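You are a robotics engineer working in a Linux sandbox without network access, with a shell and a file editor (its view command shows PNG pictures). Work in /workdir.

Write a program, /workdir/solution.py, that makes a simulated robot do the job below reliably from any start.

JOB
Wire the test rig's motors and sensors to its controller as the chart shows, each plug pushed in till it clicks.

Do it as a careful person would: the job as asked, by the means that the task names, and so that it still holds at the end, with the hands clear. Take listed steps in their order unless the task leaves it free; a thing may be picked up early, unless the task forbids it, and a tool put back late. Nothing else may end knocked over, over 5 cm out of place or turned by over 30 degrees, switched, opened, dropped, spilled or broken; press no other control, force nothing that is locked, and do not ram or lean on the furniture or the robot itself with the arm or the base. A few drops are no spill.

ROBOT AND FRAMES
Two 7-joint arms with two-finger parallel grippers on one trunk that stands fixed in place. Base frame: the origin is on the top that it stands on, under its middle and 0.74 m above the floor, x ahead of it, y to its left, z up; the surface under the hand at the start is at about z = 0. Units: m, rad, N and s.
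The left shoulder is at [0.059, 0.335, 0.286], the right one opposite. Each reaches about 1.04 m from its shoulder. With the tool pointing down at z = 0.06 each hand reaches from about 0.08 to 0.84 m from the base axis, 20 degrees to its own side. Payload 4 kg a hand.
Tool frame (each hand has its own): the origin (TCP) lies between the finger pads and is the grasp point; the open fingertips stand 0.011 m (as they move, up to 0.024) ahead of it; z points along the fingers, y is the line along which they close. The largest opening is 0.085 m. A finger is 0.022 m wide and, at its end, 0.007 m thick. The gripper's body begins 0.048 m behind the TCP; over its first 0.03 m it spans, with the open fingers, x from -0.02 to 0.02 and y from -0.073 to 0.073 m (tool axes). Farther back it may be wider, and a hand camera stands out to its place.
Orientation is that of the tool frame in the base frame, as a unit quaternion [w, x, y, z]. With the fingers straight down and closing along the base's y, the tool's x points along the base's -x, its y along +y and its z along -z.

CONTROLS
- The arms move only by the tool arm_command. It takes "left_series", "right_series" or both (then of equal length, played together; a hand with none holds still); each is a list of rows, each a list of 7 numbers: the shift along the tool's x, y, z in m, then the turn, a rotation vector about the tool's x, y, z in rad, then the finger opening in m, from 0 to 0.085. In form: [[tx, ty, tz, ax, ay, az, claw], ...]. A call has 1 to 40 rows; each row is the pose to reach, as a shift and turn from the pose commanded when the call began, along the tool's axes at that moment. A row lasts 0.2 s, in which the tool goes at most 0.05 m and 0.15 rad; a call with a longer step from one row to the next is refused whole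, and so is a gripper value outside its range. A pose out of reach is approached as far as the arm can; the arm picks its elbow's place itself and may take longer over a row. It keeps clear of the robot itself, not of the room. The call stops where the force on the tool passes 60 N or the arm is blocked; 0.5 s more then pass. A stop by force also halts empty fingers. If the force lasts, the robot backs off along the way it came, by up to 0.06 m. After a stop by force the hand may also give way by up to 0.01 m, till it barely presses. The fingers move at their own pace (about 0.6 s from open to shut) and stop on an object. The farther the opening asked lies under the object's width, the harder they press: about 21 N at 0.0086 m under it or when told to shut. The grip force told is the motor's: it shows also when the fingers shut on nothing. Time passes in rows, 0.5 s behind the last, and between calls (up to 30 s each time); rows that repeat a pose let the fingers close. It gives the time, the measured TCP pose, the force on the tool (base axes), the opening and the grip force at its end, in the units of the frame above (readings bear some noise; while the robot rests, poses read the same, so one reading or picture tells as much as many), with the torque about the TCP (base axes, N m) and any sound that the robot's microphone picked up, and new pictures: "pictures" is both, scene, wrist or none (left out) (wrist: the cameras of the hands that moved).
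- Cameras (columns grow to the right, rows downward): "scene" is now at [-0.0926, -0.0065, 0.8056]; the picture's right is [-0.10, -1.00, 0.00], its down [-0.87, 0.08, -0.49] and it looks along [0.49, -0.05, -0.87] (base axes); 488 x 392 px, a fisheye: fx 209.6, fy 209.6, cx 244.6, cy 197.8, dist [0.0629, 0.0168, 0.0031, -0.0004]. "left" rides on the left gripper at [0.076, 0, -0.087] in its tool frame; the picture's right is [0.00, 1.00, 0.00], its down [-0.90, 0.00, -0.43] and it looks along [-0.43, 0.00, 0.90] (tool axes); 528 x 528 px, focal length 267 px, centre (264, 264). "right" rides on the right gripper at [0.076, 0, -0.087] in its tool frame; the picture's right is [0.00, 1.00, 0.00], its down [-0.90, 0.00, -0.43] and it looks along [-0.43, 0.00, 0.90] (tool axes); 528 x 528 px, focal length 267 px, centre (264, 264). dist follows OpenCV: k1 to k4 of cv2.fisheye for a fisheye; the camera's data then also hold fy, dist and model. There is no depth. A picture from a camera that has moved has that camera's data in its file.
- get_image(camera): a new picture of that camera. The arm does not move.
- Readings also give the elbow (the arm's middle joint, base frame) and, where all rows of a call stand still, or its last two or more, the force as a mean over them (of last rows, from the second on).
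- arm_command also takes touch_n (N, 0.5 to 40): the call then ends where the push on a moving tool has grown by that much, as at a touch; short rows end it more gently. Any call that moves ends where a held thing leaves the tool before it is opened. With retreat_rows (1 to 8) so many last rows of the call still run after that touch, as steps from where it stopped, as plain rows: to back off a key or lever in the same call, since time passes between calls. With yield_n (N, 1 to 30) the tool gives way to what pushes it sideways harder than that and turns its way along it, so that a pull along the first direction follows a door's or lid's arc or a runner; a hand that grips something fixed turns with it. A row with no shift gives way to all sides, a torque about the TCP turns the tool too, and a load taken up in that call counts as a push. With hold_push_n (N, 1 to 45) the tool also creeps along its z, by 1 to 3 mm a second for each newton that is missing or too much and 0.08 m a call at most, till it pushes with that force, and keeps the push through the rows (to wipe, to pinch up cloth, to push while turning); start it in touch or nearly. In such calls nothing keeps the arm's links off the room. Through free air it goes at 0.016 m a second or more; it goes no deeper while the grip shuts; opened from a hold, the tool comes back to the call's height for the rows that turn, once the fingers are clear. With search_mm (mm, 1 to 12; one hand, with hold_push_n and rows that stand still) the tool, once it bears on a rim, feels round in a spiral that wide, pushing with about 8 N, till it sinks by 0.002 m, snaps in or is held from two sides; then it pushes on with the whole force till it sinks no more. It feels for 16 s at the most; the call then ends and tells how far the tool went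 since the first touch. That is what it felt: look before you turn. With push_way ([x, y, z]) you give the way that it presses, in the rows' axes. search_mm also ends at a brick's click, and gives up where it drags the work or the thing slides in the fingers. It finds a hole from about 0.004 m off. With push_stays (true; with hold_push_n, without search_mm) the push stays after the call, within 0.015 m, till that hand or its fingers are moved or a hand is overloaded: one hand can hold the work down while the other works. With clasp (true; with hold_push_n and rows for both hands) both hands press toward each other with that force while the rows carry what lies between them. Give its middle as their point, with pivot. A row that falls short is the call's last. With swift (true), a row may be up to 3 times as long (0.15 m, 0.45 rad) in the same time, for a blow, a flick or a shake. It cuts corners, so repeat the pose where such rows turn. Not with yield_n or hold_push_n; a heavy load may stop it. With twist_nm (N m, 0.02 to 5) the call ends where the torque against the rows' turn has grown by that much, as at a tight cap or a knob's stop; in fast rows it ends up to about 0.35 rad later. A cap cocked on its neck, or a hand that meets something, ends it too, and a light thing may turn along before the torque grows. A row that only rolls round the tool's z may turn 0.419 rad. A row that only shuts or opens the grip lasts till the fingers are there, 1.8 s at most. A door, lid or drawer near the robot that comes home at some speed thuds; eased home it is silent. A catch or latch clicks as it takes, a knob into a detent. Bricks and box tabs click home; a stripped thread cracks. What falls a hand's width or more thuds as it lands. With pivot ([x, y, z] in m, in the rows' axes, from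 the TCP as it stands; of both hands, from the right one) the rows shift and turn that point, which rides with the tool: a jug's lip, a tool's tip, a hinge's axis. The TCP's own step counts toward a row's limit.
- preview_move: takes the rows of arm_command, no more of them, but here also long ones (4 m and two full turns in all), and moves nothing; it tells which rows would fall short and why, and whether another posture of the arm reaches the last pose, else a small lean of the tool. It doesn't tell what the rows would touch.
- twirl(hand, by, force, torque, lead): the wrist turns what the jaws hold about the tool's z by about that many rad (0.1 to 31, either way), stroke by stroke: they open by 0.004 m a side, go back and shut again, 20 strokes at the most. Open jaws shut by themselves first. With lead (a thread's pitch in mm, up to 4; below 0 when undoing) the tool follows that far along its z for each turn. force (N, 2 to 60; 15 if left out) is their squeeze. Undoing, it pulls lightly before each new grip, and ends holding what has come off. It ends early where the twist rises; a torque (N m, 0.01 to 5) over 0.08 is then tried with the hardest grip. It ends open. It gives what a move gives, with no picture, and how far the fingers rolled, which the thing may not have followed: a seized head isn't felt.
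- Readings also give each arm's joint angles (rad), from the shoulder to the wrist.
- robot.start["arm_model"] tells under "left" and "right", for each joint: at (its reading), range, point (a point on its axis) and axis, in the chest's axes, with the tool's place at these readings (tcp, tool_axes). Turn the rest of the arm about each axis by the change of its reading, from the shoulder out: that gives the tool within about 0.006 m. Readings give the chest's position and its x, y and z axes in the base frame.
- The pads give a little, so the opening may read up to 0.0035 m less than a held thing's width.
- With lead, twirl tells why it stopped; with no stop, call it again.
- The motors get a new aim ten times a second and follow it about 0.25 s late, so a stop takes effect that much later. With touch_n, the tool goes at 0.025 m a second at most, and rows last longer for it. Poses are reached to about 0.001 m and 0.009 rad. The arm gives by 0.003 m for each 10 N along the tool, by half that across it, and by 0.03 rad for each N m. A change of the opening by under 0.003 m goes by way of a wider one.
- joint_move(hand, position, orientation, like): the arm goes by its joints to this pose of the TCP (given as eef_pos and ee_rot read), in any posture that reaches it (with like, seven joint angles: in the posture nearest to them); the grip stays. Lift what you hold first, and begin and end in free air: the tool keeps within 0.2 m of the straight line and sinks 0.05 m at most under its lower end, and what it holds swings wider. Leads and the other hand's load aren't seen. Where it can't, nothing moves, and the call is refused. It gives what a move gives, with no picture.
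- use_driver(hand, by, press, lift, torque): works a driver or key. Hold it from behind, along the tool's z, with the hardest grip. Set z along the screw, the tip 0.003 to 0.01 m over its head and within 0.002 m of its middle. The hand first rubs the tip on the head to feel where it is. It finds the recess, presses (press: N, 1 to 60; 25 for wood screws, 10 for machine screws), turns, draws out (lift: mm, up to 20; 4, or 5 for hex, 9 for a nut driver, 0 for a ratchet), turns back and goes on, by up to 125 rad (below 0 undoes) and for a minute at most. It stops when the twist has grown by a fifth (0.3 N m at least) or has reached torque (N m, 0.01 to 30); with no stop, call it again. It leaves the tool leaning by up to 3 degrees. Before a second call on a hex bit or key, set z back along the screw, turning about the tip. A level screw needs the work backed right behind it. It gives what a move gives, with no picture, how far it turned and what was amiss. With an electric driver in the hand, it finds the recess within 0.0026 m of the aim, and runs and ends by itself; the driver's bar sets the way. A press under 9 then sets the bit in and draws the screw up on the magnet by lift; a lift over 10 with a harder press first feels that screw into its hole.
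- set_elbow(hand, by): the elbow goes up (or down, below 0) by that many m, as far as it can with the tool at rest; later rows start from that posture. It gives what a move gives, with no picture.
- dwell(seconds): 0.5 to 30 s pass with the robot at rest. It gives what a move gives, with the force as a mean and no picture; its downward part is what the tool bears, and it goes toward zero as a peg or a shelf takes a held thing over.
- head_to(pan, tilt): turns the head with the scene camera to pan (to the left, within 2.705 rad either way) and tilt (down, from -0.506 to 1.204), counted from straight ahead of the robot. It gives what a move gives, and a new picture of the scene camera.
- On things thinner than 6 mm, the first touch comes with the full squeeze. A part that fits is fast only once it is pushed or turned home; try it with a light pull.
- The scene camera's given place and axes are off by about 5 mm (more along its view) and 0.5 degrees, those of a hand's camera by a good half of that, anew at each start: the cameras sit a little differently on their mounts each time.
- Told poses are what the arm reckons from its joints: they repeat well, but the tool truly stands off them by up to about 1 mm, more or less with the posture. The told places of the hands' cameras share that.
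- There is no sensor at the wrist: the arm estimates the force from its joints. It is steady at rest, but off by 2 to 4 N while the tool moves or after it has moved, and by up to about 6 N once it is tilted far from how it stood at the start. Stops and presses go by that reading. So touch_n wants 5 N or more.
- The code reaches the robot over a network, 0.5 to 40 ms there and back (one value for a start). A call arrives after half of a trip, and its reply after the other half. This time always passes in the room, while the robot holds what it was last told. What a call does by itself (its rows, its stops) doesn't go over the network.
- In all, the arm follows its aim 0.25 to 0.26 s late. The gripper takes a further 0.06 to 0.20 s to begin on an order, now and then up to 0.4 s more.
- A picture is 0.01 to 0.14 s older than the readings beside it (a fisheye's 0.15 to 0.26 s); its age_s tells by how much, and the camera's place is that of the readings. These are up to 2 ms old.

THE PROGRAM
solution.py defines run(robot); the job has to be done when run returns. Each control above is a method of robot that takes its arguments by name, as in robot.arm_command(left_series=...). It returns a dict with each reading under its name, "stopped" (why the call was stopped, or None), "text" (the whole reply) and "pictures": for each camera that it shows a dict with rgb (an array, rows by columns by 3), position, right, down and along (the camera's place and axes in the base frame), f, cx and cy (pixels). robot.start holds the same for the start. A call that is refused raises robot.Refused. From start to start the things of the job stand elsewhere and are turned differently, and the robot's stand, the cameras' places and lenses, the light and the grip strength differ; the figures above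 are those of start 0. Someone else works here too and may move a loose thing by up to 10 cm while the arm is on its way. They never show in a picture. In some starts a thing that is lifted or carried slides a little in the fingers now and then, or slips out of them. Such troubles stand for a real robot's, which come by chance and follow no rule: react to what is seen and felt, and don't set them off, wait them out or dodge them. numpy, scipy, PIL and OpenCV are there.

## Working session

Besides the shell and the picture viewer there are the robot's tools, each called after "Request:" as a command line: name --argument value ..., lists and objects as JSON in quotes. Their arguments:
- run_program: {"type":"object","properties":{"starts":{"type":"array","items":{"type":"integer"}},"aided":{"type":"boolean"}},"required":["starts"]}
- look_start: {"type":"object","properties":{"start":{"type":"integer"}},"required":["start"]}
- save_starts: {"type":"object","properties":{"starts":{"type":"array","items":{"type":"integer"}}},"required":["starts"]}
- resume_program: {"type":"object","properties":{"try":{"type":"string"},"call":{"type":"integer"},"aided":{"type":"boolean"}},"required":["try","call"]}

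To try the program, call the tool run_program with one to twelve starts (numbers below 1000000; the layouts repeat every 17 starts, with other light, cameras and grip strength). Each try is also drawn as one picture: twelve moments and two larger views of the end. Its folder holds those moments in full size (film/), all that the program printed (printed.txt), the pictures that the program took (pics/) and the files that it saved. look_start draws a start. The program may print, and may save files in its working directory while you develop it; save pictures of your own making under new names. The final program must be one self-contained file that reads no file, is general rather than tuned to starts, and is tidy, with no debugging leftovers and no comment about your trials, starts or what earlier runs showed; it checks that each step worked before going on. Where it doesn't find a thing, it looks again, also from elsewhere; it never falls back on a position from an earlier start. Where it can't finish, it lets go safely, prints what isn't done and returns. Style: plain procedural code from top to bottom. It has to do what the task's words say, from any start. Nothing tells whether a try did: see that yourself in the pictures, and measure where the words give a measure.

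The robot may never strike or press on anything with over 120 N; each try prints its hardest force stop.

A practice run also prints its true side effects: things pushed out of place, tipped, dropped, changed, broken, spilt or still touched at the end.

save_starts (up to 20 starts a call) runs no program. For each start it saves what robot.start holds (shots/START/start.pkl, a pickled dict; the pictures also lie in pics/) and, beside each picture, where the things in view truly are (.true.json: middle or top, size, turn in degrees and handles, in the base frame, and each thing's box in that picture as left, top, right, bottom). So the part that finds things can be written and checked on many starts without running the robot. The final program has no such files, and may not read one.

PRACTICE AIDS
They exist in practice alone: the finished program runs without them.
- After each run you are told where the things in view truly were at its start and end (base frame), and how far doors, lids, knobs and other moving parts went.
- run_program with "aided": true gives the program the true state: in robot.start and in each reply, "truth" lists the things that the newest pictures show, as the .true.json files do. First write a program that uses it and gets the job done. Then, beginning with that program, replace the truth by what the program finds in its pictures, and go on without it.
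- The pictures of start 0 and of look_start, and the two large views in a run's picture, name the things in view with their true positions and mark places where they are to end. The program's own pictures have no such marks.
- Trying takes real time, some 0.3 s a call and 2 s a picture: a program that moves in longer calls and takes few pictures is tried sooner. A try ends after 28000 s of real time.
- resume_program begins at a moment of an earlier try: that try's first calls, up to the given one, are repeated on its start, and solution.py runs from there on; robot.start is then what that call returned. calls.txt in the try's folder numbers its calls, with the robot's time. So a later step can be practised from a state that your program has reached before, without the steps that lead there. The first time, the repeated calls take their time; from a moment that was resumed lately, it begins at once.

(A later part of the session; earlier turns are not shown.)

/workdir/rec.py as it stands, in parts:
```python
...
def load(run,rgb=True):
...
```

```bash
cd /workdir && cat src/f_skills.py
```

```text
# ---------------------------------------------------------------- handling

def park_pose(hand):
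    return np.array([0.55, 0.24 * SIDE[hand], 0.58]), tool(0.0, 0.7)


def rise(hand, z):
    position, axes = pose(hand)
    return [(position + (z - position[2]) * UP, axes)] if position[2] < z else []


def park(hand):
    if np.linalg.norm(pose(hand)[0] - park_pose(hand)[0]) > 0.02:
        move(hand, rise(hand, 0.17) + [(np.array([0.36, 0.05 * SIDE[hand], 0.36]), tool(0.0, 0.2)), park_pose(hand)])


def bring(hand, position, axes, grip=None):
    """Take an empty hand to a pose by way of the free air over the table, the other hand out of the way."""
    park(OTHER[hand])
    path = rise(hand, 0.17) if np.linalg.norm((pose(hand)[0] - position)[:2]) > 0.04 else []
    if path and grip == OPEN:
        move(hand, path)
        path = []
    if position[2] < 0.17 and (path or pose(hand)[0][2] > 0.165):
        path.append((position + (0.17 - position[2]) * UP, axes))
    return move(hand, path + [(position, axes)], grip=grip, rest=1)


def would_reach(hand, poses):
    start = pose(hand)
    try:
        reply = state["robot"].preview_move(**{hand + "_series": [row(hand, start, *each) for each in poses]})
    except state["robot"].Refused:
        return False
    return "fall short" not in reply["text"]


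def hover_pose(thing, pitch, roll):
    position, axes = grasp_pose(thing, pitch, roll)
    return position + 0.065 * UP + (0.008 - GRIPS[grip_of(thing)]["ahead"]) * heading(thing["yaw"]), axes


def choose_plan(scene, tasks):
    """The cheapest plan that the arm can carry out, or None."""
    plans = [plan for task in tasks for plan in options(scene, task)]
    for _ in range(40):
        plan = min(plans, key=lambda each: each["cost"], default=None)
        if plan is None or plan["cost"] == np.inf:
            break
        hand, held, pitch, roll = plan["hand"], plan["held"], plan["pitch"], plan["roll"]
        if plan["action"] == "insert":
            ends = [carrying_pose(seat(plan["socket"], short), pitch) for short in (STAND_OFF, -0.004)]
        elif "spot" in plan:
            ends = [grasp_pose(moved_along(held, plan["plug"], plan["spot"]), pitch, roll)]
        else:
            cost, plan["spot"] = clear_spot(scene, plan)
            plan["cost"] += 0.4 * cost
            continue
        position, axes = hover_pose(held, pitch, roll)
        park(OTHER[hand])
        if would_reach(hand, [(position + 0.08 * UP, axes), (position, axes), grasp_pose(held, pitch, roll),
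                              (position, axes), (ends[0][0] + 0.04 * UP, ends[0][1])] + ends):
            return plan
        log("no reach", plan["action"], hand, held, pitch, roll, state["robot"].last_text)
        plan["cost"] = np.inf
    return None


def look_closely(hand, thing, pitch, roll):
    """Hover over a plug or a spot of cable and find it anew; None if it has gone or is hemmed in."""
    if not bring(hand, *hover_pose(thing, pitch, roll), GRIPS[grip_of(thing)]["opening"]):
        return None
    patch = table_map(look(hand), beside(thing, -0.03), (0.09, 0.09), 0.0008, BODY[2] / 2, thing["yaw"])
    plugs = find_plugs(patch)
    if grip_of(thing) == "cable":
        along, across = np.linspace(-0.012, 0.012, 9), np.linspace(-0.0012, 0.0012, 3)
        trials = [dict(thing, at=beside(thing, 0.0, left), yaw=thing["yaw"] + turn)
                  for left in np.arange(-0.006, 0.0061, 0.0005) for turn in np.arange(-0.3, 0.31, 0.06)]
        darkness = [read_map(patch, 1 - patch["light"], beside(trial, *np.meshgrid(along, across))).mean() for trial in trials]
        found = trials[int(np.argmax(darkness))] if max(darkness) > 0.35 else None
    else:
        found = min((dict(thing, **plug) for plug in plugs if np.linalg.norm(plug["at"] - thing["at"]) < 0.014
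                     and abs(wrap(plug["yaw"] - thing["yaw"])) < 0.35),
                    key=lambda plug: np.linalg.norm(plug["at"] - thing["at"]), default=None)
    log("close look", found, None if found is None else crowding(patch, plugs, found))
    if found is None or (crowding(patch, plugs, found) >= 1 and state["stuck"] < 4):
        return None
    return found


def let_go(hand, opening):
    set_grip(hand, opening)
    position, axes = pose(hand)
    move(hand, [(position + 0.02 * UP, axes)], step=0.01)
    move(hand, rise(hand, 0.12), step=0.03)


def close_on(hand, position, axes):
    """Come down on a grasp pose and shut the fingers. Tell whether the hand got there."""
    move(hand, [(position + 0.05 * UP, axes), (position + 0.018 * UP, axes)], step=0.015)
    settle(hand, position + 0.018 * UP, axes, 0.0008)
    if not move(hand, [(position, axes)], step=0.005, touch_n=9) and pose(hand)[0][2] > position[2] + 0.002:
        move(hand, rise(hand, 0.12), step=0.02)
        return False
    set_grip(hand, 0.0)
    return True


def take(hand, thing, pitch, roll):
    """Close the fingers on a plug or a spot of cable. Give it as last seen, or None if it isn't held."""
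    grip, thing = GRIPS[grip_of(thing)], look_closely(hand, thing, pitch, roll)
    if thing is None or not close_on(hand, *grasp_pose(thing, pitch, roll)):
        return None
    log("gap", gap(hand), "tips", (pose(hand)[0] + TIP * pose(hand)[1][:, 2])[2])
    if not grip["holds"][0] < gap(hand) < grip["holds"][1] + 0.006 * abs(roll):
        let_go(hand, grip["opening"])
        return None
    return thing


def resting_height(droop):
    """Height of a plug's middle when it lies on the table with its nose down by this angle."""
    return np.maximum(BODY[2] / 2 * np.cos(droop) + BODY[0] / 2 * abs(np.sin(droop)),
                      NOSE_HEIGHT / 2 * np.cos(droop) + (BODY[0] / 2 + NOSE) * np.sin(droop))


def fit_hold(view, hold, on_table):
    """Correct how a plug sits in the hand, along it and in its droop, by its edges as seen between the fingers."""
    along, droop = (each.reshape(-1, 1) for each in np.meshgrid(np.arange(-45, 46) * 0.0002, np.arange(-14, 28) * 0.02))
    nose = np.cos(droop) * hold["nose"] - np.sin(droop) * hold["top"]
    top = np.cos(droop) * hold["top"] + np.sin(droop) * hold["nose"]
    raised = (resting_height(droop) - BODY[2] / 2) * on_table
    middle = hold["middle"] + along * hold["nose"] + raised * (hold["top"] - 1.3 * hold["nose"])
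    image = np.log(view["rgb"] + 10)
    score = -(1.5 if on_table else 3.0) * abs(droop[:, 0]) - 40 * abs(along[:, 0])
    front, high = BODY[0] / 2 - 0.0003, BODY[2] / 2 - 0.0003
    for ahead, up, inner, outer in ((BODY[0] / 2 + NOSE, NOSE_HEIGHT / 2, 0.0005, 0.004), (front, high, 0.0005, 0.005),
                                    (-front, high, 0.0005, 0.005), (-front, -high, 0.005, 0.006),
                                    (-BODY[0] / 2, BOOT_RADIUS, 0.0, 0.001)):
        across = np.outer([-1, 1], np.linspace(inner, outer, 5)).reshape(-1, 1) * [0, 1, 0]
        points = view["tcp"] + ((middle + ahead * nose + up * top)[:, None] + across) @ view["tool"].T
        columns, rows = np.moveaxis(project(view, points).astype(np.float32), -1, 0)
        step = (cv2.remap(image, columns, rows + 1.2, cv2.INTER_LINEAR)
                - cv2.remap(image, columns, rows - 1.2, cv2.INTER_LINEAR)).mean(1)
        if up == BOOT_RADIUS:
            weight, edge = 2.0, np.clip(step.mean(1), 0, None)
        else:
            weight, edge = 1.0, np.linalg.norm(step, axis=1) / np.sqrt(3) + 2 * np.ptp(step, axis=1)
        score = score + weight * edge / (edge + 0.25)
    best = score.argmax()
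    log("hold fit", along[best, 0] * 1000, droop[best, 0], score[best])
    return {"middle": middle[best], "nose": nose[best], "top": top[best]}


def hold_of(hand, plug, on_table=True):
    """How a plug that has just been gripped sits in the hand, in the tool's axes."""
    position, axes = pose(hand)
    nose, top = axes.T @ heading(plug["yaw"]) * [1, 0, 1], axes.T @ UP * [1, 0, 1]
    nose, top = nose / np.linalg.norm(nose), top / np.linalg.norm(top)
    middle = axes.T @ (plug["at"] - position) * [1, 0, 1]
    height = plug["at"][2] + 0.002 * abs(axes[2, 1])
    middle = middle + top * (height - (position + axes @ middle)[2]) / (axes @ top)[2]
    return fit_hold(look(hand), {"middle": middle, "nose": nose, "top": top}, on_table)


def holding_pose(hold, plug):
    """The hand's pose that brings the held plug to this place."""
    axes = np.stack([heading(plug["yaw"]), leftward(plug["yaw"]), UP], 1) @ np.array([hold["nose"], [0, 1, 0], hold["top"]])
    return plug["at"] - axes @ hold["middle"], axes


def lift_path(hand, thing, z):
    """Up from the table and back along the cable; from beside the rig, first out in front of it."""
    position, axes = pose(hand)
    ahead = rig_coordinates(thing["at"])[0]
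    out = max(0.0, ahead + 0.075) * -heading(state["rig"]["yaw"])
    back = -heading(thing["yaw"]) * (0.015 if grip_of(thing) == "body" else 0.03)
    path = [(position + 0.012 * UP if grip_of(thing) == "body" else position + 0.004 * UP + back, axes)]
    if ahead > -0.025:
        path.append((position + 0.018 * UP + out, axes))
    return path + [(position + out + back + (z - thing["at"][2]) * UP, axes)]


def carry(hand, path):
    """Carry a lead along a path. If it snags, give it slack again. Tell whether it arrived, still held."""
    start, width = pose(hand)[0], gap(hand)
    if move(hand, path, step=0.012, touch_n=10) and gap(hand) > 0.6 * width:
        return True
    position, axes = pose(hand)
    back = (start - position) * [1, 1, 0]
    log("carry stopped", position, gap(hand), np.array(state["last"][hand + "_ft_force"]))
    move(hand, [(position + back * min(1.0, 0.03 / (np.linalg.norm(back) + 1e-6)), axes)], step=0.01, touch_n=10)
    return False


def put_down(hand, position, axes, opening):
    """Lower what the hand holds to a pose on the table, and let go."""
    move(hand, [(position + 0.02 * UP, axes), (position + 0.0015 * UP, axes)], step=0.005, touch_n=9)
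    let_go(hand, opening)


def put_back(hand, taken):
    """Return a held plug to where it was taken, or as far toward there as its lead allows."""
    position, axes = pose(hand)
    outward = -heading(state["rig"]["yaw"])
    if gap(hand) > 0.0015:
        away = position + np.clip(rig_coordinates(position)[0] + 0.065, 0.0, 0.05) * outward
        above = taken[0] + np.clip(rig_coordinates(taken[0])[0] + 0.075, 0.0, 0.05) * outward + 0.05 * UP
        if position[2] > taken[0][2] + 0.02:
            move(hand, [(away, axes)], step=0.005, touch_n=14)
            carry(hand, rise(hand, CARRY_Z + 0.02) + [(above, taken[1])])
        position, axes = pose(hand)
        put_down(hand, position * [1, 1, 0] + taken[0][2] * UP, axes, GRIPS["body"]["opening"])
    else:
        let_go(hand, GRIPS["body"]["opening"])


def on_its_side(hand):
    return gap(hand) < (BODY[1] + BODY[2]) / 2


def turn_over(hand, spot):
    """Roll a held plug that lay on its side, so that it comes to lie flat."""
    for roll in (0.95, -0.95):
        axes = tool(spot["yaw"], 0.0, roll)
        position = beside(spot, 0.0, 0.0, 0.026) - TIP * axes[:, 2]
        path = [(position + 0.03 * UP, axes), (position, axes)]
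        if within_reach(hand, position, axes) and clear_of_rig(position, axes) and would_reach(hand, path):
            move(hand, path, step=0.012, touch_n=12)
            let_go(hand, GRIPS["body"]["opening"])
            return True
    return False


def shift(plan, held):
    """Lay the held plug on a clear spot."""
    hand, by = plan["hand"], grip_of(held)
    position, axes = grasp_pose(moved_along(held, plan["plug"], plan["spot"]), plan["pitch"], plan["roll"])
    z, table_z = 0.02 if by == "cable" else 0.03, pose(hand)[0][2]
    arrived = carry(hand, lift_path(hand, held, z) + [(position + z * UP, axes)])
    if not arrived:
        position, axes = pose(hand)[0] * [1, 1, 0] + table_z * UP, pose(hand)[1]
    elif plan["certain"] and plan["anchor"]:
        state["own"] = [plan["spot"]["at"]]
    if not (arrived and by == "body" and on_its_side(hand) and turn_over(hand, plan["spot"])):
        put_down(hand, position, axes, GRIPS[by]["opening"])
    return arrived


def socket_ahead(view, socket):
    """The middle of the socket that shows between the fingers, or None."""
    colours, _, points = face_patch(view, socket["left"], 0.024, SOCKET_Z - 0.022, SOCKET_Z + 0.022)
    contrast, solid = socket_response(colours)
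    offset = points - rig_point(0, socket["left"], SOCKET_Z)
    near = (abs(offset @ leftward(state["rig"]["yaw"])) < 0.009) & (abs(offset[..., 2]) < 0.009)
    best = np.unravel_index(np.argmax(np.where(near, contrast + solid, -9)), contrast.shape)
    return at_height(view, points[best], SOCKET_Z) if solid[best] > 0.0 else None


def short_of(hand, hold, socket):
    """How far the held plug still has to go to its seat."""
    return (holding_pose(hold, seat(socket))[0] - pose(hand)[0]) @ heading(state["rig"]["yaw"])


def press(hand, hold, socket, beyond):
    """A short press past the seat and back to it, too brief to shove the rig. Tell whether the latch clicked."""
    position, axes = pose(hand)
    way, short = heading(state["rig"]["yaw"]), short_of(hand, hold, socket)
    steps = (short + beyond, short + beyond, short - 0.002)
    command(hand, [row(hand, (position, axes), position + step * way, axes) for step in steps])
    log("press", beyond, short * 1000, short_of(hand, hold, socket) * 1000, heard("snap"))
    return heard("snap")


def push_in(hand, hold, socket):
    """Enter the held plug gently, feeling for the socket if it meets the rim, and press it home."""
    before = holding_pose(hold, seat(socket, NOSE + 0.005))
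    move(hand, [before], step=0.005)
    settle(hand, *before)
    entered = move(hand, [holding_pose(hold, seat(socket, 0.0065))], step=0.002, touch_n=8)
    log("entry", entered, short_of(hand, hold, socket) * 1000, np.array(state["last"][hand + "_ft_force"]))
    for beyond in (0.006, 0.009, 0.012):
        if not heard("snap") and (not entered or short_of(hand, hold, socket) > NOSE - 0.002):
            command(hand, [row(hand, pose(hand), *pose(hand))] * 3, hold_push_n=8, search_mm=4,
                    push_way=[float(v) for v in hold["nose"]])
            log("search", short_of(hand, hold, socket) * 1000)
        if heard("snap"):
            return True
        if short_of(hand, hold, socket) > NOSE - 0.002:
            return False
        if press(hand, hold, socket, beyond):
            return True
        entered = False
    return False


def fit_to_insert(hand, hold, socket):
    """Whether the plug, held like this, can be seated before the fingers meet the rig."""
    position, axes = holding_pose(hold, seat(socket))
    fingers = position + np.array([[-0.011, 0.0, TIP], [-0.011, 0.0, -0.015]]) @ axes.T
    return (not on_its_side(hand) and rig_coordinates(fingers)[0].max() < -0.001
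            and would_reach(hand, [holding_pose(hold, seat(socket, short)) for short in (STAND_OFF, -0.004)]))


def insert(plan, plug, hold):
    """Carry the held plug to its socket and push it in till it clicks."""
    hand, socket, taken = plan["hand"], plan["socket"], pose(plan["hand"])
    position, axes = holding_pose(hold, seat(socket, STAND_OFF))
    if carry(hand, lift_path(hand, plug, CARRY_Z) + [(position + (CARRY_Z - SOCKET_Z) * UP, axes), (position, axes)]):
        log("gap", gap(hand))
        for back in (0.0, 0.012):
            move(hand, [(position - back * heading(state["rig"]["yaw"]) + 0.5 * back * UP, axes)], step=0.01)
            view = look(hand)
            mouth = socket_ahead(view, socket)
            log("mouth", None if mouth is None else (np.array(rig_coordinates(mouth))[:2] - [0, socket["left"]]) * 1000)
            if mouth is not None:
                track_rig(socket, mouth)
                break
        now = fit_hold(view, hold, False)
        if np.linalg.norm(now["middle"] - hold["middle"]) + 0.02 * np.linalg.norm(now["nose"] - hold["nose"]) > 0.002:
            hold = now
        socket["filled"] = push_in(hand, hold, socket)
    log("END", socket["filled"])
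    if socket["filled"]:
        let_go(hand, RELEASE_GAP)
    else:
        put_back(hand, taken)
    return socket["filled"]


def carry_out(scene, plan):
    """Take the plan's plug and insert or shift it. Give the step that failed, or None."""
    hand = plan["hand"]
    held = take(hand, plan["held"], plan["pitch"], plan["roll"])
    if held is None:
        return grip_of(plan["held"])
    if plan["action"] == "insert":
        hold = hold_of(hand, held)
        if fit_to_insert(hand, hold, plan["socket"]):
            return None if insert(plan, held, hold) else "insert"
        log("unfit hold")
        plan.update(action="shift", spot=clear_spot(scene, plan)[1])
        if plan["spot"] is None:
            let_go(hand, GRIPS["body"]["opening"])
            return "body"
    return None if shift(plan, held) else "shift"


def press_again(socket):
    """Grip a plug that stands in its socket and press it once more. Tell whether it clicked."""
    for hand, pitch in ((hand, pitch) for pitch in PITCHES for hand in HANDS if can_insert(hand, socket, pitch)):
        position, axes = carrying_pose(seat(socket, 0.003), pitch)
        if bring(hand, position + 0.06 * UP, axes, RELEASE_GAP) and close_on(hand, position, axes):
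            clicked = gap(hand) > 0.014 and press(hand, hold_of(hand, seat(socket, 0.003), False), socket, 0.007)
            let_go(hand, RELEASE_GAP)
            return clicked
    return False


# ---------------------------------------------------------------- the job

def ready_hands():
    """Turn both wrists over, so that they can swing to either end of a lead, and find each camera's mount."""
    for hand in sorted(HANDS, key=lambda each: -SIDE[each] * pose(each)[0][1]):
        move(hand, [(np.array([0.42, 0.24 * SIDE[hand], 0.42]), tool())], grip=OPEN)
    for hand in HANDS:
        views = [look(hand)]
        for x, y, z, like in ((0.45, 0.22, 0.42, -0.8), (0.45, 0.22, 0.42, None), (0.38, 0.12, 0.45, -0.8),
                              (0.50, 0.30, 0.50, -0.8), (0.38, 0.12, 0.45, None), (0.50, 0.30, 0.50, None)):
            q = state["last"][hand + "_joint angles"]
            posture = [0.0, 0.3, like, 1.3] if like else q[:4]
            try:
                swing(hand, [x, y * SIDE[hand], z], tool(), [*posture, -2.9, -1.6, -0.5])
                break
            except state["robot"].Refused:
                continue
        move(hand, [park_pose(hand)], rest=1)
        state["mount"][hand] = find_mount(views + [look(hand)])


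def view_from(position, axes):
    """A picture from a pose, by the hand that reaches it, the one that is at work if it can."""
    for hand in sorted(HANDS, key=lambda each: round(pose(each)[0][2], 1) + 0.01 * SIDE[each] * position[1]):
        if within_reach(hand, position, axes):
            bring(hand, position, axes, OPEN)
            return [look(hand)]
    return []


def find_rig():
    for x, y, z in ((0.21, 0.02, 0.42), (0.21, 0.15, 0.46), (0.21, -0.15, 0.46), (0.30, 0.0, 0.50)):
        for view in view_from(np.array([x, y, z]), tool()):
            state["rig"] = find_board(view)
            if state["rig"]:
                return True
    return False


def views_of_sockets(lefts):
    return [view for left in lefts for view in view_from(rig_point(-0.05, left, 0.13), tool(state["rig"]["yaw"], 0.35))]


def read_job():
    """Find the rig's sockets and pair them as the chart shows, looking from more places till both agree."""
    chart, views = [], []
    for lefts, ahead, pitch in (((0.18, 0.0, -0.18), 0.12, 0.5), ((0.24, 0.08, -0.08, -0.24), 0.10, 0.65),
                                ((0.13, -0.13), 0.16, 0.4)):
        if not find_rig():
            continue
        for view in view_from(rig_point(ahead, 0, 0.36), tool(state["rig"]["yaw"], pitch)):
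            chart = max(read_chart(view), chart, key=len)
        views += views_of_sockets(lefts)
        state["sockets"] = [dict(socket, filled=False) for socket in read_sockets(views)]
        state["pairs"] = pair_up(state["sockets"], chart)
        if state["pairs"]:
            return True
    return False


def inspect_sockets():
    """Look at the sockets from close by: note the empty ones, and correct the rig's place by them."""
    popped, state["popped"] = state["popped"], False
    for view in views_of_sockets((0.18, 0.0, -0.18)):
        for seen in see_sockets(view):
            ahead, left, _ = rig_coordinates(seen["at"])
            socket = min(state["sockets"], key=lambda each: abs(each["left"] - left))
            if np.hypot(ahead, left - socket["left"]) < 0.012:
                log("empty", socket["left"], socket["filled"], ahead, left - socket["left"])
                popped = popped and not socket["filled"]
                socket["filled"] = False
                track_rig(socket, seen["at"])
    for socket in state["sockets"]:
        if popped and socket["filled"]:
            popped = not press_again(socket)


def rig_has_moved(view):
    """Whether the rig stands elsewhere than it was last seen. If so, take its new place."""
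    board = find_board(view)
    if board is None:
        return False
    ends = board["middle"] + np.outer([-0.5, 0.5], RIG_LENGTH * leftward(board["yaw"]))
    ahead, left, _ = rig_coordinates(ends)
    log("board", ahead * 1000, left.mean() * 1000)
    if abs(ahead).max() < 0.01 and abs(left.mean()) < 0.01:
        return False
    state["rig"] = board
    return True


def survey_table():
    """Look down on the table, from more places till all loose plugs show."""
    scenes = []
    for ahead, left, z in ((-0.135, 0, 0.35), (-0.12, 0, 0.47), (-0.135, 0.15, 0.37), (-0.135, -0.15, 0.37)):
        position = rig_point(ahead, left, z)
        position[0] = max(position[0], 0.19)
        for view in view_from(position, tool()):
            if not scenes and rig_has_moved(view):
                inspect_sockets()
            patch = table_map(view, rig_point(-0.14, 0, 0), (0.23, 0.52), 0.0015, BODY[2] / 2)
            seated = [seat(socket)["at"] for socket in state["sockets"] if socket["filled"]]
            plugs = [plug for plug in find_plugs(patch)
                     if all(np.linalg.norm(at_height(view, plug["at"], SOCKET_Z) - at) > 0.014 for at in seated)]
            loose = len(state["sockets"]) - len(seated)
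            log("survey", len(plugs), "of", loose)
            scenes.append({"patch": patch, "plugs": plugs[:loose]})
            if len(plugs) >= loose:
                return scenes[-1]
    return max(scenes, key=lambda scene: len(scene["plugs"]))


def lift_rig_off(plug):
    """If the rig's end stands on this plug's cable, lift that end and set it down just behind the cable."""
    ahead, left, _ = rig_coordinates(beside(plug, -np.linspace(0.02, 0.15, 27)))
    under = ahead[(abs(left) < RIG_LENGTH / 2) & (ahead > 0.002)]
    side = np.sign(left[0])
    if not len(under) or abs(rig_coordinates(plug["at"])[1]) < RIG_LENGTH / 2:
        return False
    last, inner = [socket["left"] for socket in sorted(state["sockets"], key=lambda each: -side * each["left"])[:2]]
    back, yaw, opening = min(under[0] + 0.018, 0.08), state["rig"]["yaw"], 0.78 * abs(last - inner)
    position, axes = rig_point(0.035, last, RIG_HEIGHT + 0.002), tool(yaw)
    log("lift rig", back, opening)
    for hand in sorted(HANDS, key=lambda each: -side * SIDE[each]):
        if within_reach(hand, position, axes) and bring(hand, position + 0.06 * UP, axes, opening):
            if close_on(hand, position, axes) and gap(hand) > 0.6 * opening:
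                end = position + back * heading(yaw), tool(yaw - side * back / RIG_LENGTH)
                log("rig gap", gap(hand))
                move(hand, [(position + 0.014 * UP, axes), (end[0] + 0.014 * UP, end[1]), end], step=0.003, rest=1)
            let_go(hand, opening)
            return True
    return False


def prepare():
    """Read the job, and see to it that the rig stands on none of the leads."""
    for _ in range(3):
        if not read_job():
            return False
        if not any(lift_rig_off(plug) for plug in survey_table()["plugs"]):
            break
    return True


def all_filled():
    return all(socket["filled"] for socket in state["sockets"])


def wire():
    """Insert or shift one plug after another, till all sockets are seen to be filled or nothing helps."""
    for _ in range(60):
        if state["popped"] or all_filled():
            inspect_sockets()
        if all_filled() or state["stuck"] > 11:
            return
        scene = survey_table()
        plan = choose_plan(scene, list_tasks(scene))
        if plan is None:
            log("NO PLAN")
            state["stuck"] += 3
            continue
        log("PLAN", plan["action"], plan["hand"], plan["held"], "p", plan["pitch"], "r", plan["roll"], "socket", plan["socket"]["left"], "cost", plan["cost"], plan["certain"], plan.get("spot"))
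        if plan["certain"]:
            state["own"] = [plan["plug"]["at"]] if plan["anchor"] else []
            state["others"] = [plug["at"] for plug in scene["plugs"] if plug is not plan["plug"] and plug is not plan["partner"]]
        state["doubts"] = state["doubts"] + (not plan["certain"]) if plan["anchor"] else 0
        failed = carry_out(scene, plan)
        state["stuck"] = 0 if plan["socket"]["filled"] else state["stuck"] + 1
        if failed:
            state["failures"].append((plan["held"]["at"], failed))


def run(robot):
    chest = np.array(robot.start["chest position"], float)
    state.clear()
    state.update(robot=robot, last=robot.start, grip={hand: OPEN for hand in HANDS}, mount={hand: CAMERA for hand in HANDS},
                 shoulder={hand: chest + [0.06, 0.333 * SIDE[hand], 0.0] for hand in HANDS},
                 sockets=[], pairs=[], failures=[], own=[], others=[], doubts=0, stuck=0, popped=False)
    ready_hands()
    if not prepare():
        print("Not done: the rig's sockets and the chart could not be read.")
    else:
        wire()
    for hand in HANDS:
        park(hand)
    print([int(socket["filled"]) for socket in state["sockets"]])
```

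```bash
cd /workdir && python3 tmp/lg.py 011_start4 | cut -c1-330; echo; cat runs/011_start10/log.txt | cut -c1-250; cat tmp/ov.py; cat tmp/pics.py; cat rec.py
```

```text
 | RIG(0.393, 0.102, -90.0) | right hand out of reach, approached as far as the arm can: row 8 (row 8: the arm would meet the other arm; short by 0.009 m and 0. rad)
#29 PLAN insert left [ 0.302 -0.133 ] yaw:-1.59 p 0. r 0.42 socket -0.198 cost 0.57 T | cl 0.9/0. | gap 0.0163 tips 0.0072 | fit 0.2 0. 3. | gap 0.016 | mouth [-0.58 0.99] | fit -0.4 0. 3. | TOUCH | entry F 12.7 [-3.7 -1.9 1.3] | SANK[0.0059, -0.0006, -0.0017] | search 6.3 | press 0.006 6.3 4.1 F | SANK[0.002, 0.0015, 0.0024] | 
#53 PLAN insert right [0.294 0.261] yaw:1.25 p 0.18 r 0. socket -0.064 cost 0.06 T | cl 0.9/0. | gap 0.0152 tips 0.0059 | fit -1.2 0.02 3.7 | gap 0.0152 | mouth [1.5 0.5] | fit 0.6 0. 4. | entry T 8. [-3.5 1.1 0.3] | press 0.006 8. 1.29 T | END T
#77 PLAN insert left [ 0.269 -0.073 ] yaw:-1.39 p 0.08 r 0. socket -0.132 cost 1.44 T | cl 1./0. | gap 0.0152 tips 0.0041 | fit 0.8 0. 3.5 | gap 0.0148 | mouth [-1.33 -0.5] | fit 0.4 0.02 3.8 | entry T 7.2 [-5.3 -0.8 -0.1] | press 0.006 7.2 0.336 T | END T | totals [ 1.77 15.7 21.2]
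#100 PLAN insert right [0.24 0.347] yaw:1.57 p 0.08 r 0. socket -0.03 cost 0. T | cl 0.9/0. | gap 0.0152 tips 0.0049 | fit 0. 0.02 4.2 | gap 0.0148 | mouth [0.66 0.0039] | fit 0.2 0. 4. | entry T 7.9 [-4.1 -1.5 0.3] | press 0.006 7.9 0.8 T | END T
#122 PLAN insert left [ 0.256 -0.164 ] yaw:-1.37 p 0.08 r 0. socket -0.263 cost 1.91 T | cl 1./0. | gap 0.0152 tips 0.0046 | fit -0.2 0. 3.6 | gap 0.0152 | mouth [-1.33 0.49] | fit 0.4 0.02 3.4 | entry T 9.1 [-4. 1.2 3.2] | press 0.006 9.1 -0.093 T | END T | totals [ 1.4 20.8 21.]
#144 PLAN insert right [0.211 0.203] yaw:1.36 p 0.08 r 0. socket 0.0029 cost 0. T | cl 0.9/0. | gap 0.0148 tips 0.0049 | fit 0. 0. 4.3 | gap 0.0152 | mouth [ 0.63 -3.5] | fit 0. 0. 4. | TOUCH | entry F 13. [ 0.4 -0.7 -1.5] | SANK[0.0083, 0.0025, 0.0013] | search 4.5 | press 0.006 4.5 1.31 F | SANK[0.0006, -0.0002, 0.] | heard: s
#169 PLAN insert right [0.194 0.381] yaw:1.47 p 0.08 r 0.1 socket 0.188 cost 3.1 T | cl 0.8/0. | gap 0.0156 tips 0.0039 | fit -0.8 0.04 4. | gap 0.0152 | mouth [-1.34 1.97] | fit 0.4 0. 3.6 | entry T 10.8 [-5.5 -0.7 1.3] | SANK[0.0077, -0.0008, 0.001] | search 3.1 | press 0.006 3.1 1.72 T | END T | totals [ 0.86 4.9 21.]
#191 PLAN shift left [ 0.169 -0.053 ] yaw:-1.37 sure:0.96 by:boot} p 0.08 r 0. socket 0.069 cost 1.52 T [0.243 0.0065] yaw:-0.88} | cl 0.9/0.4 | gap 0. tips 0.0075 | totals [-1.89 5. 20.6]
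#203 PLAN shift left [ 0.169 -0.051 ] yaw:-1.39 sure:0.83 by:boot} p 0.08 r 0. socket 0.069 cost 1.76 T [ 0.244 -0.0064 ] yaw:-0.95} | cl 0.8/0.3 | gap 0. tips 0.0051 | totals [-0.94 4.3 21.]
#216 PLAN shift left [ 0.166 -0.058 ] yaw:-1.46 sure:0.55 by:boot} p 0.08 r 0. socket 0.069 cost 2.4 T [0.241 0.0017] yaw:-0.94} | cl 0.6/0.4 | gap 0. tips 0.0055 | totals [-1.3 4.1 21. ]
#228 PLAN shift left [ 0.167 -0.064 ] yaw:-1.45 sure:0.69 by:boot} p 0.08 r 0. socket 0.069 cost 2.9 T [ 0.227 -0.064 ] yaw:-1.22} | cl 0.7/0.5 | gap 0. tips 0.0062 | totals [-1.69 4.1 21.]
#240 PLAN shift left [ 0.168 -0.066 ] yaw:-1.48 sure:0.71 by:boot} p 0.08 r 0. socket 0.069 cost 3.5 T [ 0.228 -0.066 ] yaw:-1.23} | cl 0.7/0.5 | gap 0. tips 0.0057 | totals [-1.6 4.1 21.]
#252 PLAN shift left [0.163 0.037 0.002 ] yaw:-1.64 by:cable} p 0. r 0. socket 0.069 cost 2.1 T [0.184 0.021] yaw:-1.74} | cl 4.2 | TOUCH | totals [-1.89 4.1 21.]
#261 PLAN shift left [0.17 0.097 0.002 ] yaw:-1.77 by:cable} p 0. r 0. socket 0.069 cost 2.5 T [0.199 0.0065] yaw:-1.95} | cl 2.1 | TOUCH | totals [-1.86 4.2 21. ]
#269 PLAN shift left [ 0.169 -0.069 ] yaw:-1.5 sure:0.76 by:boot} p 0.08 r 0. socket 0.069 cost 2.8 T [ 0.229 -0.069 ] yaw:-1.25} | cl 0.6/0.4 | gap 0. tips 0.0069 | totals [-1.65 4.4 21.]
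#281 PLAN insert left [ 0.172 -0.071 ] yaw:-1.56 p 0.08 r 0. socket 0.069 cost 2.6 T | cl 0.7/1.4 | TOUCH | totals [-1.82 4.4 21.]
#290 PLAN shift left [0.169 0.055 0.002 ] yaw:-1.65 by:cable} p 0. r 0. socket 0.069 cost 2.5 T [0.202 0.0038] yaw:-1.95} | cl 1.2 | gap 0.003 tips 0.0006 | totals [ 1.21 18.7 21. ]
#304 PLAN insert left [ 0.17 -0.0103 ] yaw:-1.39 p 0.08 r 0. socket 0.069 cost 0.4 T | cl 0.9/0.4 | gap 0.0152 tips 0.0049 | fit 1. -0.08 3.7 | TOUCH | carry stopped [0.282 0.16 0.092] 0.0148 [-1.4 -6.3 0. ] | END F | totals [-1.61 20.7 21. ]
#323 PLAN insert left [ 0.169 -0.0076 ] yaw:-1.57 p 0.08 r 0. socket 0.069 cost 0.9 T | cl 0.9/0.4 | gap 0.0152 tips 0.0057 | fit -0.2 0.04 3.5 | row 8 (left hand): the held thing left the tool; the commanded pose is now the measured one  | carry stopped [0.171 0.0144 0.093] 0. [-0.2 0.8 1.8] | END F
#336 real time 1073.3 cpu 58.3

#6 t25 find_mount [[pic, pic]] -> [ 0.0761  0.004  -0.0861]
#10 t42 find_mount [[pic, pic]] -> [ 0.0738 -0.0003 -0.0814]
#49 t100 real time 114.7580 cpu 3.2165
# overview pictures of a run, cropped: ov.py RUN [from to] 
import sys; sys.path.insert(0,'/workdir')
from rec import *
run=sys.argv[1]; a=int(sys.argv[2]) if len(sys.argv)>2 else 0; b=int(sys.argv[3]) if len(sys.argv)>3 else 9999
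cols=int(sys.argv[4]) if len(sys.argv)>4 else 4
R=load(run,False); ims=[]; last=None
for i,(n,kw,r) in enumerate(R):
    if 'left_eef_pos' in r: last=r
    for c,p in r.get('pictures',{}).items():
        if c=='scene' or not a<=i<=b or i<20: continue
        pos,ax=pose(last,c)
        if pos[2]>0.3 and pos[0]<0.33:
            im=np.ascontiguousarray(cv2.imread(p['file'])[::-1,::-1][195:480,20:508])
            cv2.putText(im,'#%d'%i,(3,14),0,0.5,(0,0,255),1); ims.append(im)
while len(ims)%cols: ims.append(ims[0]*0)
im=np.vstack([np.hstack(ims[i:i+cols]) for i in range(0,len(ims),cols)])
if cols<3: im=cv2.resize(im,None,fx=1.6,fy=1.6,interpolation=cv2.INTER_CUBIC)
cv2.imwrite('/workdir/tmp/g.png',im)
# pics.py RUN scale cols i[:x0,y0,x1,y1] ... : pictures by record index (upright)
import sys; sys.path.insert(0,'/workdir')
from rec import *
run=sys.argv[1]; sc=float(sys.argv[2]); cols=int(sys.argv[3]); R=load(run,False); ims=[]
have=[i for i,(n,kw,r) in enumerate(R) if any(c!='scene' for c in r.get('pictures',{}))]
for a in sys.argv[4:]:
    i,*box=a.split(':'); i=min(have,key=lambda j:abs(j-int(i)))
    p=[p for c,p in R[i][2]['pictures'].items() if c!='scene'][0]
    im=cv2.imread(p['file'])[::-1,::-1]
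    if box: x0,y0,x1,y1=map(int,box[0].split(',')); im=im[y0:y1,x0:x1]
    im=cv2.resize(np.ascontiguousarray(im),None,fx=sc,fy=sc,interpolation=cv2.INTER_CUBIC)
    im=(255*(im/255.)**0.8).astype(np.uint8)
    cv2.putText(im,'#%d'%i,(3,14),0,0.5,(0,0,255),1); ims.append(im)
H=max(i.shape[0] for i in ims); W=max(i.shape[1] for i in ims)
ims=[cv2.copyMakeBorder(i,0,H-i.shape[0],0,W-i.shape[1],0) for i in ims]
while len(ims)%cols: ims.append(ims[0]*0)
cv2.imwrite('/workdir/tmp/g.png',np.vstack([np.hstack(ims[i:i+cols]) for i in range(0,len(ims),cols)]))
print(have)
import pickle,glob,cv2,numpy as np,json,re
from scipy.spatial.transform import Rotation
np.set_printoptions(precision=4,suppress=True,linewidth=220)
def load(run,rgb=True):
    d=glob.glob(f'/workdir/runs/{run}')[0]
    R=pickle.load(open(d+'/rec.pkl','rb'))
    files={c:sorted(glob.glob(f'{d}/pics/*_{c}.png'),key=lambda f:int(f.split('/')[-1].split('_')[0])) for c in ('left','right','scene')}
    n=dict(left=0,right=0,scene=0)
    for name,kw,r in R:
        for c,p in r.get('pictures',{}).items():
            p['file']=files[c][n[c]]; n[c]+=1
            if rgb: p['rgb']=cv2.imread(p['file'])[...,::-1].copy()
    return R
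def shots(run):
    """(index, hand, picture, last reading, truth)"""
    out=[];last=None
    for i,(name,kw,r) in enumerate(load(run)):
        if 'left_eef_pos' in r: last=r
        for c,p in r.get('pictures',{}).items():
            if c!='scene': out.append((i,c,p,last,r.get('truth')))
    return out
def pose(r,h):
    w,x,y,z=r[h+'_ee_rot']; return np.array(r[h+'_eef_pos']),Rotation.from_quat([x,y,z,w]).as_matrix()
def save(f,im):
    im=np.clip(im,0,255).astype(np.uint8); cv2.imwrite(f,im[...,::-1] if im.ndim==3 else im)
```

View /workdir/runs/011_start4/film.png

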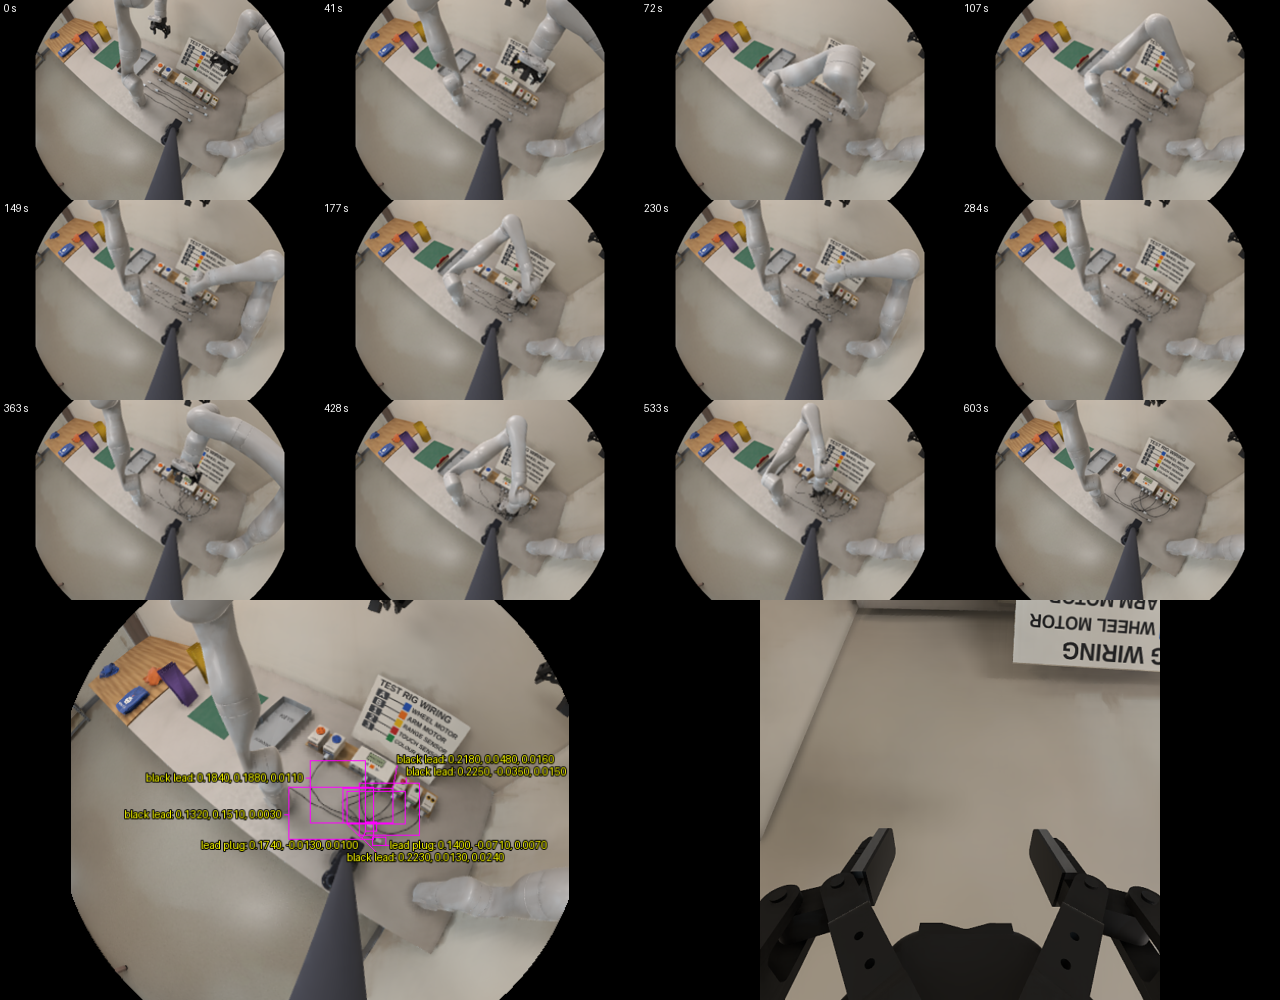

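```bash
cd /workdir && python3 tmp/ov.py 011_start4 160 340 3 && cp tmp/g.png tmp/g1.png && python3 tmp/pics.py 011_start4 1.0 4 194:100,60,428,400 206:100,60,428,400 219:100,60,428,400 284:100,60,428,400 307:100,60,428,400 312:100,60,428,400 326:100,60,428,400 332:100,60,428,400
```

```text
[0, 3, 7, 8, 11, 13, 15, 17, 19, 22, 25, 27, 31, 35, 39, 51, 55, 62, 66, 75, 79, 85, 89, 98, 102, 107, 111, 120, 124, 128, 132, 142, 146, 153, 157, 168, 171, 175, 179, 189, 193, 202, 205, 215, 218, 227, 230, 239, 242, 251, 254, 260, 263, 268, 271, 280, 283, 289, 292, 303, 306, 310, 322, 325, 329]
```

View /workdir/tmp/g1.png

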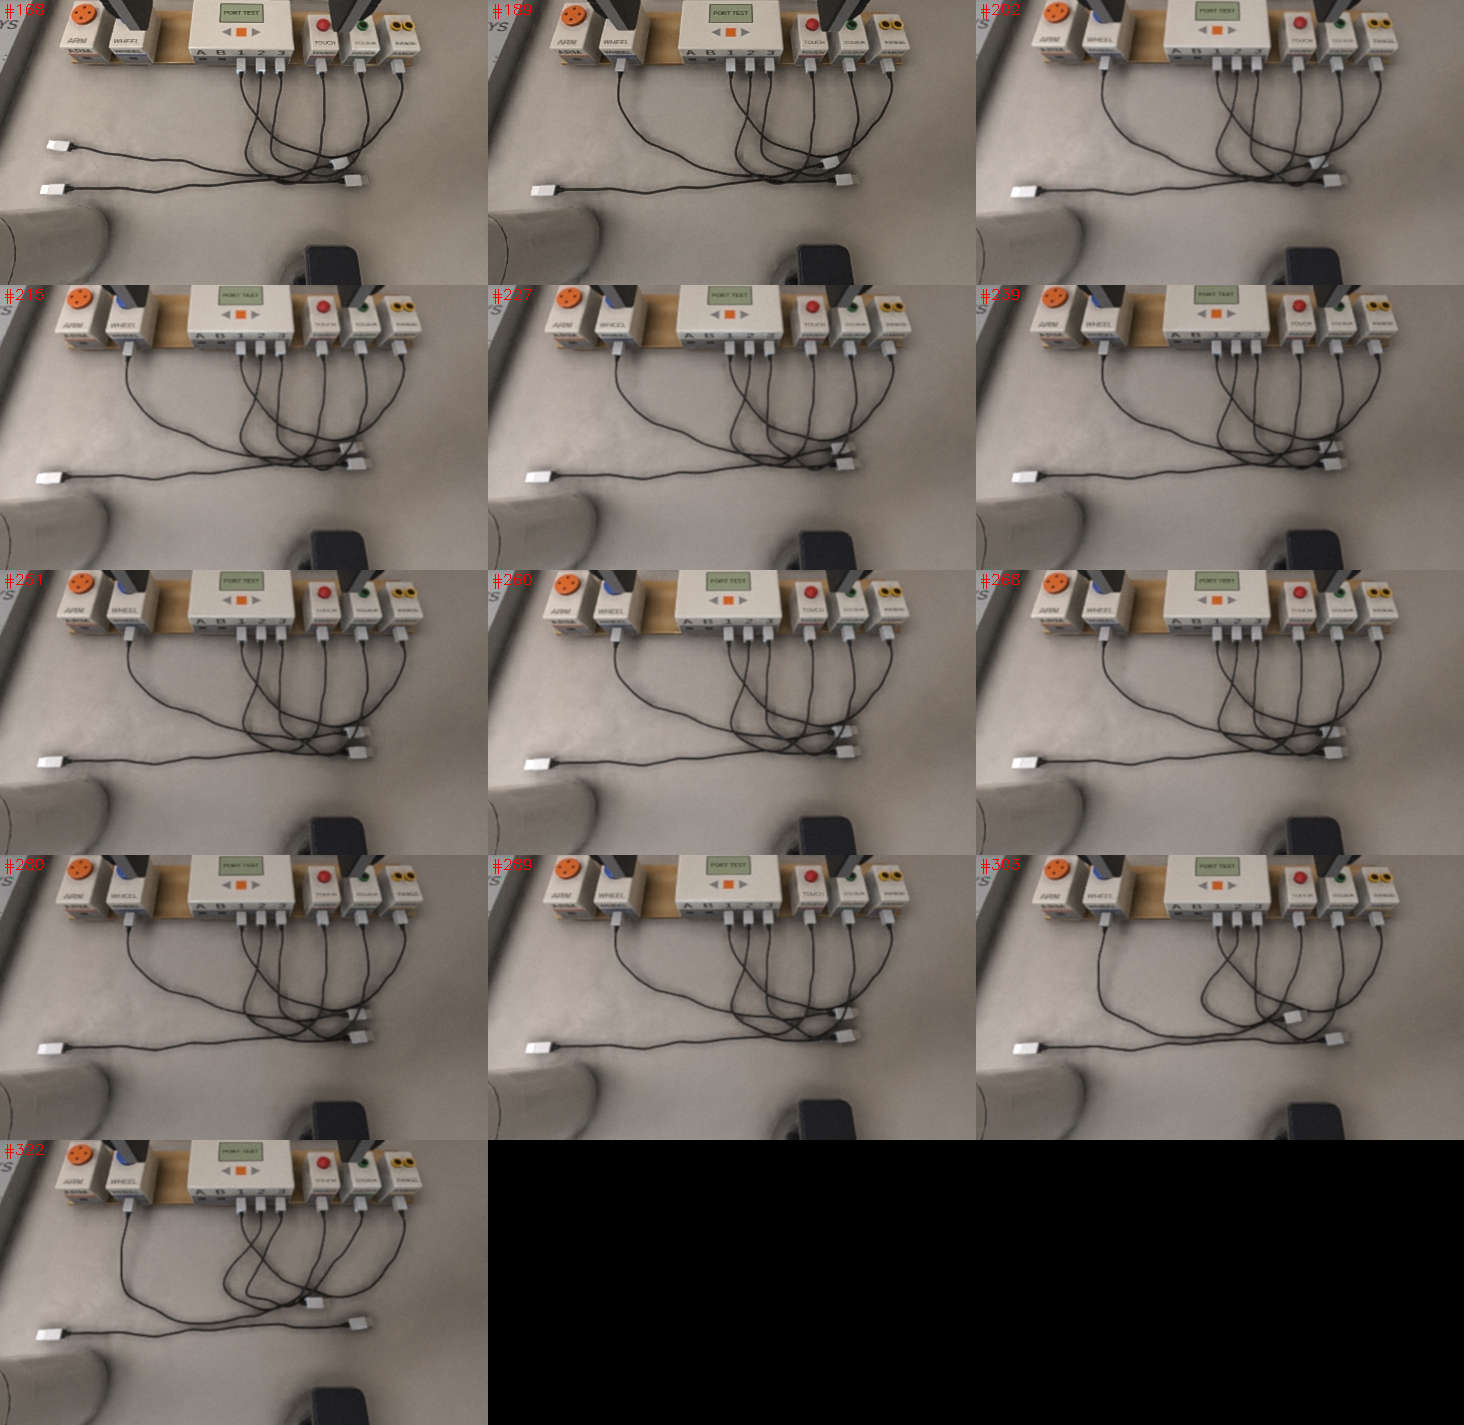

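View /workdir/tmp/g.png

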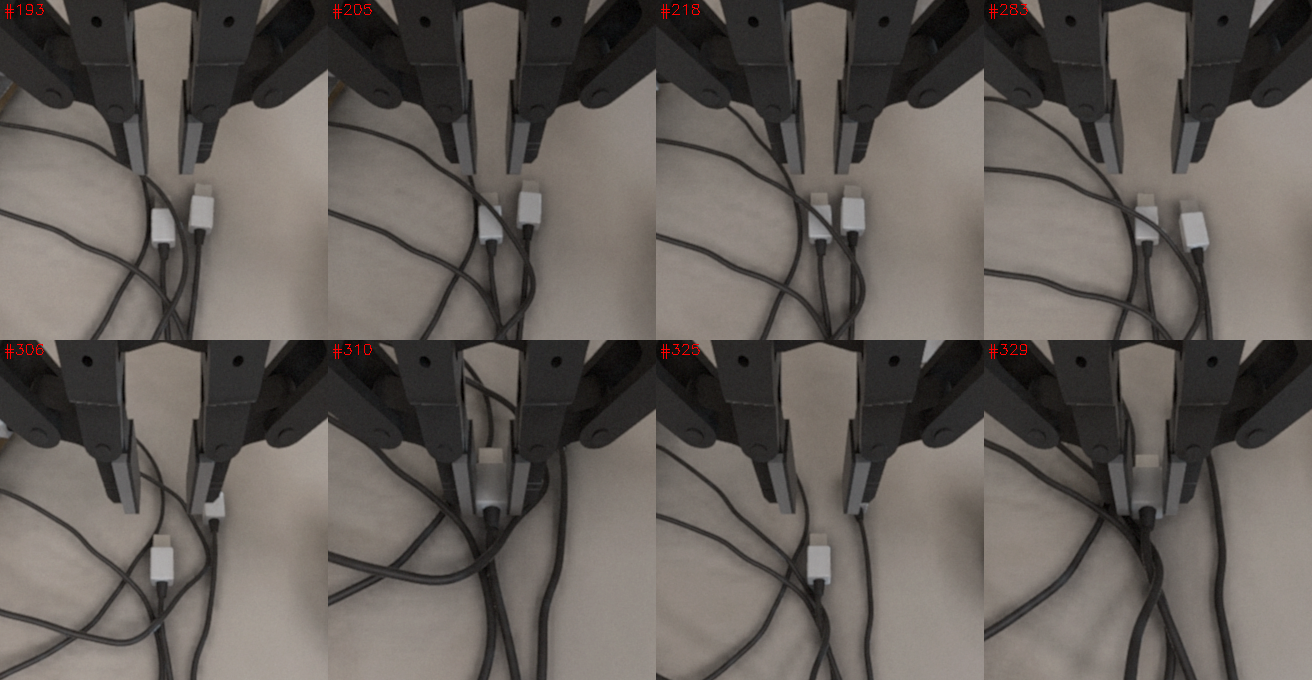

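```bash
cd /workdir && python3 tmp/pics.py 011_start10 0.7 4 11 13 15 17 19 21 23 25 27 29 31 33 35 37 39 41; python3 - <<'E'
from rec import *
R=load('011_start10',False)
for i,(n,kw,r) in enumerate(R):
    if 'left_eef_pos' in r and n!='get_image': print(i,n,r['left_eef_pos'],r['right_eef_pos'],r.get('stopped'))
E
```

```text
[0, 3, 6, 7, 10, 12, 14, 16, 19, 22, 25, 27, 29, 32, 35, 38, 41, 43, 45, 48]
0 start [0.4585, -0.0276, 0.3735] [0.4869, -0.3945, 0.2683] None
1 arm_command [0.4585, -0.0276, 0.3735] [0.4195, -0.2398, 0.4201] None
2 arm_command [0.4205, 0.2393, 0.4195] [0.4198, -0.24, 0.4198] None
4 joint_move [0.45, 0.2194, 0.4195] [0.4197, -0.24, 0.4198] None
5 arm_command [0.5499, 0.2414, 0.5814] [0.4197, -0.2399, 0.4198] None
8 joint_move [0.5497, 0.2412, 0.5809] [0.4497, -0.2204, 0.4202] None
9 arm_command [0.5497, 0.2412, 0.5809] [0.5496, -0.2398, 0.5803] None
11 arm_command [0.5498, 0.2413, 0.5808] [0.2104, 0.0194, 0.4178] None
13 arm_command [0.5497, 0.2413, 0.581] [0.4722, -0.0951, 0.3599] None
15 arm_command [0.5497, 0.2413, 0.581] [0.2997, 0.0844, 0.1291] None
17 arm_command [0.5497, 0.2413, 0.5809] [0.2994, 0.0835, 0.1703] None
18 arm_command [0.5498, 0.2411, 0.5808] [0.3019, -0.0962, 0.1298] None
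20 arm_command [0.5498, 0.241, 0.5809] [0.5505, -0.2387, 0.5801] None
21 arm_command [0.304, -0.277, 0.1306] [0.5504, -0.2385, 0.58] None
23 arm_command [0.3041, -0.2771, 0.1703] [0.5504, -0.2385, 0.5799] None
24 arm_command [0.2092, 0.0196, 0.4197] [0.5504, -0.2385, 0.5801] None
26 arm_command [0.4498, -0.0908, 0.3589] [0.5504, -0.2389, 0.58] None
28 arm_command [0.2977, 0.1478, 0.1289] [0.5504, -0.2388, 0.5801] None
30 arm_command [0.2973, 0.148, 0.1701] [0.5504, -0.2388, 0.5801] None
31 arm_command [0.2996, -0.0134, 0.1304] [0.5504, -0.2387, 0.5801] None
33 arm_command [0.299, -0.0132, 0.1699] [0.5504, -0.2388, 0.5801] None
34 arm_command [0.3016, -0.1722, 0.1299] [0.5504, -0.2387, 0.5801] None
36 arm_command [0.3016, -0.1727, 0.1705] [0.5504, -0.2387, 0.5801] None
37 arm_command [0.3041, -0.3329, 0.129] [0.5504, -0.2387, 0.5801] None
39 arm_command [0.3038, -0.3329, 0.1699] [0.5504, -0.2387, 0.5801] None
40 arm_command [0.2113, 0.0189, 0.4218] [0.5504, -0.2385, 0.5802] None
42 arm_command [0.5098, -0.0899, 0.3586] [0.5504, -0.2388, 0.58] None
44 arm_command [0.2977, 0.0351, 0.1292] [0.5504, -0.2388, 0.58] None
46 arm_command [0.2981, 0.0352, 0.1704] [0.5504, -0.2387, 0.5801] None
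47 arm_command [0.3026, -0.2243, 0.1296] [0.5504, -0.2387, 0.5801] None
49 arm_command [0.5525, 0.2377, 0.5832] [0.5504, -0.2386, 0.5801] None
```

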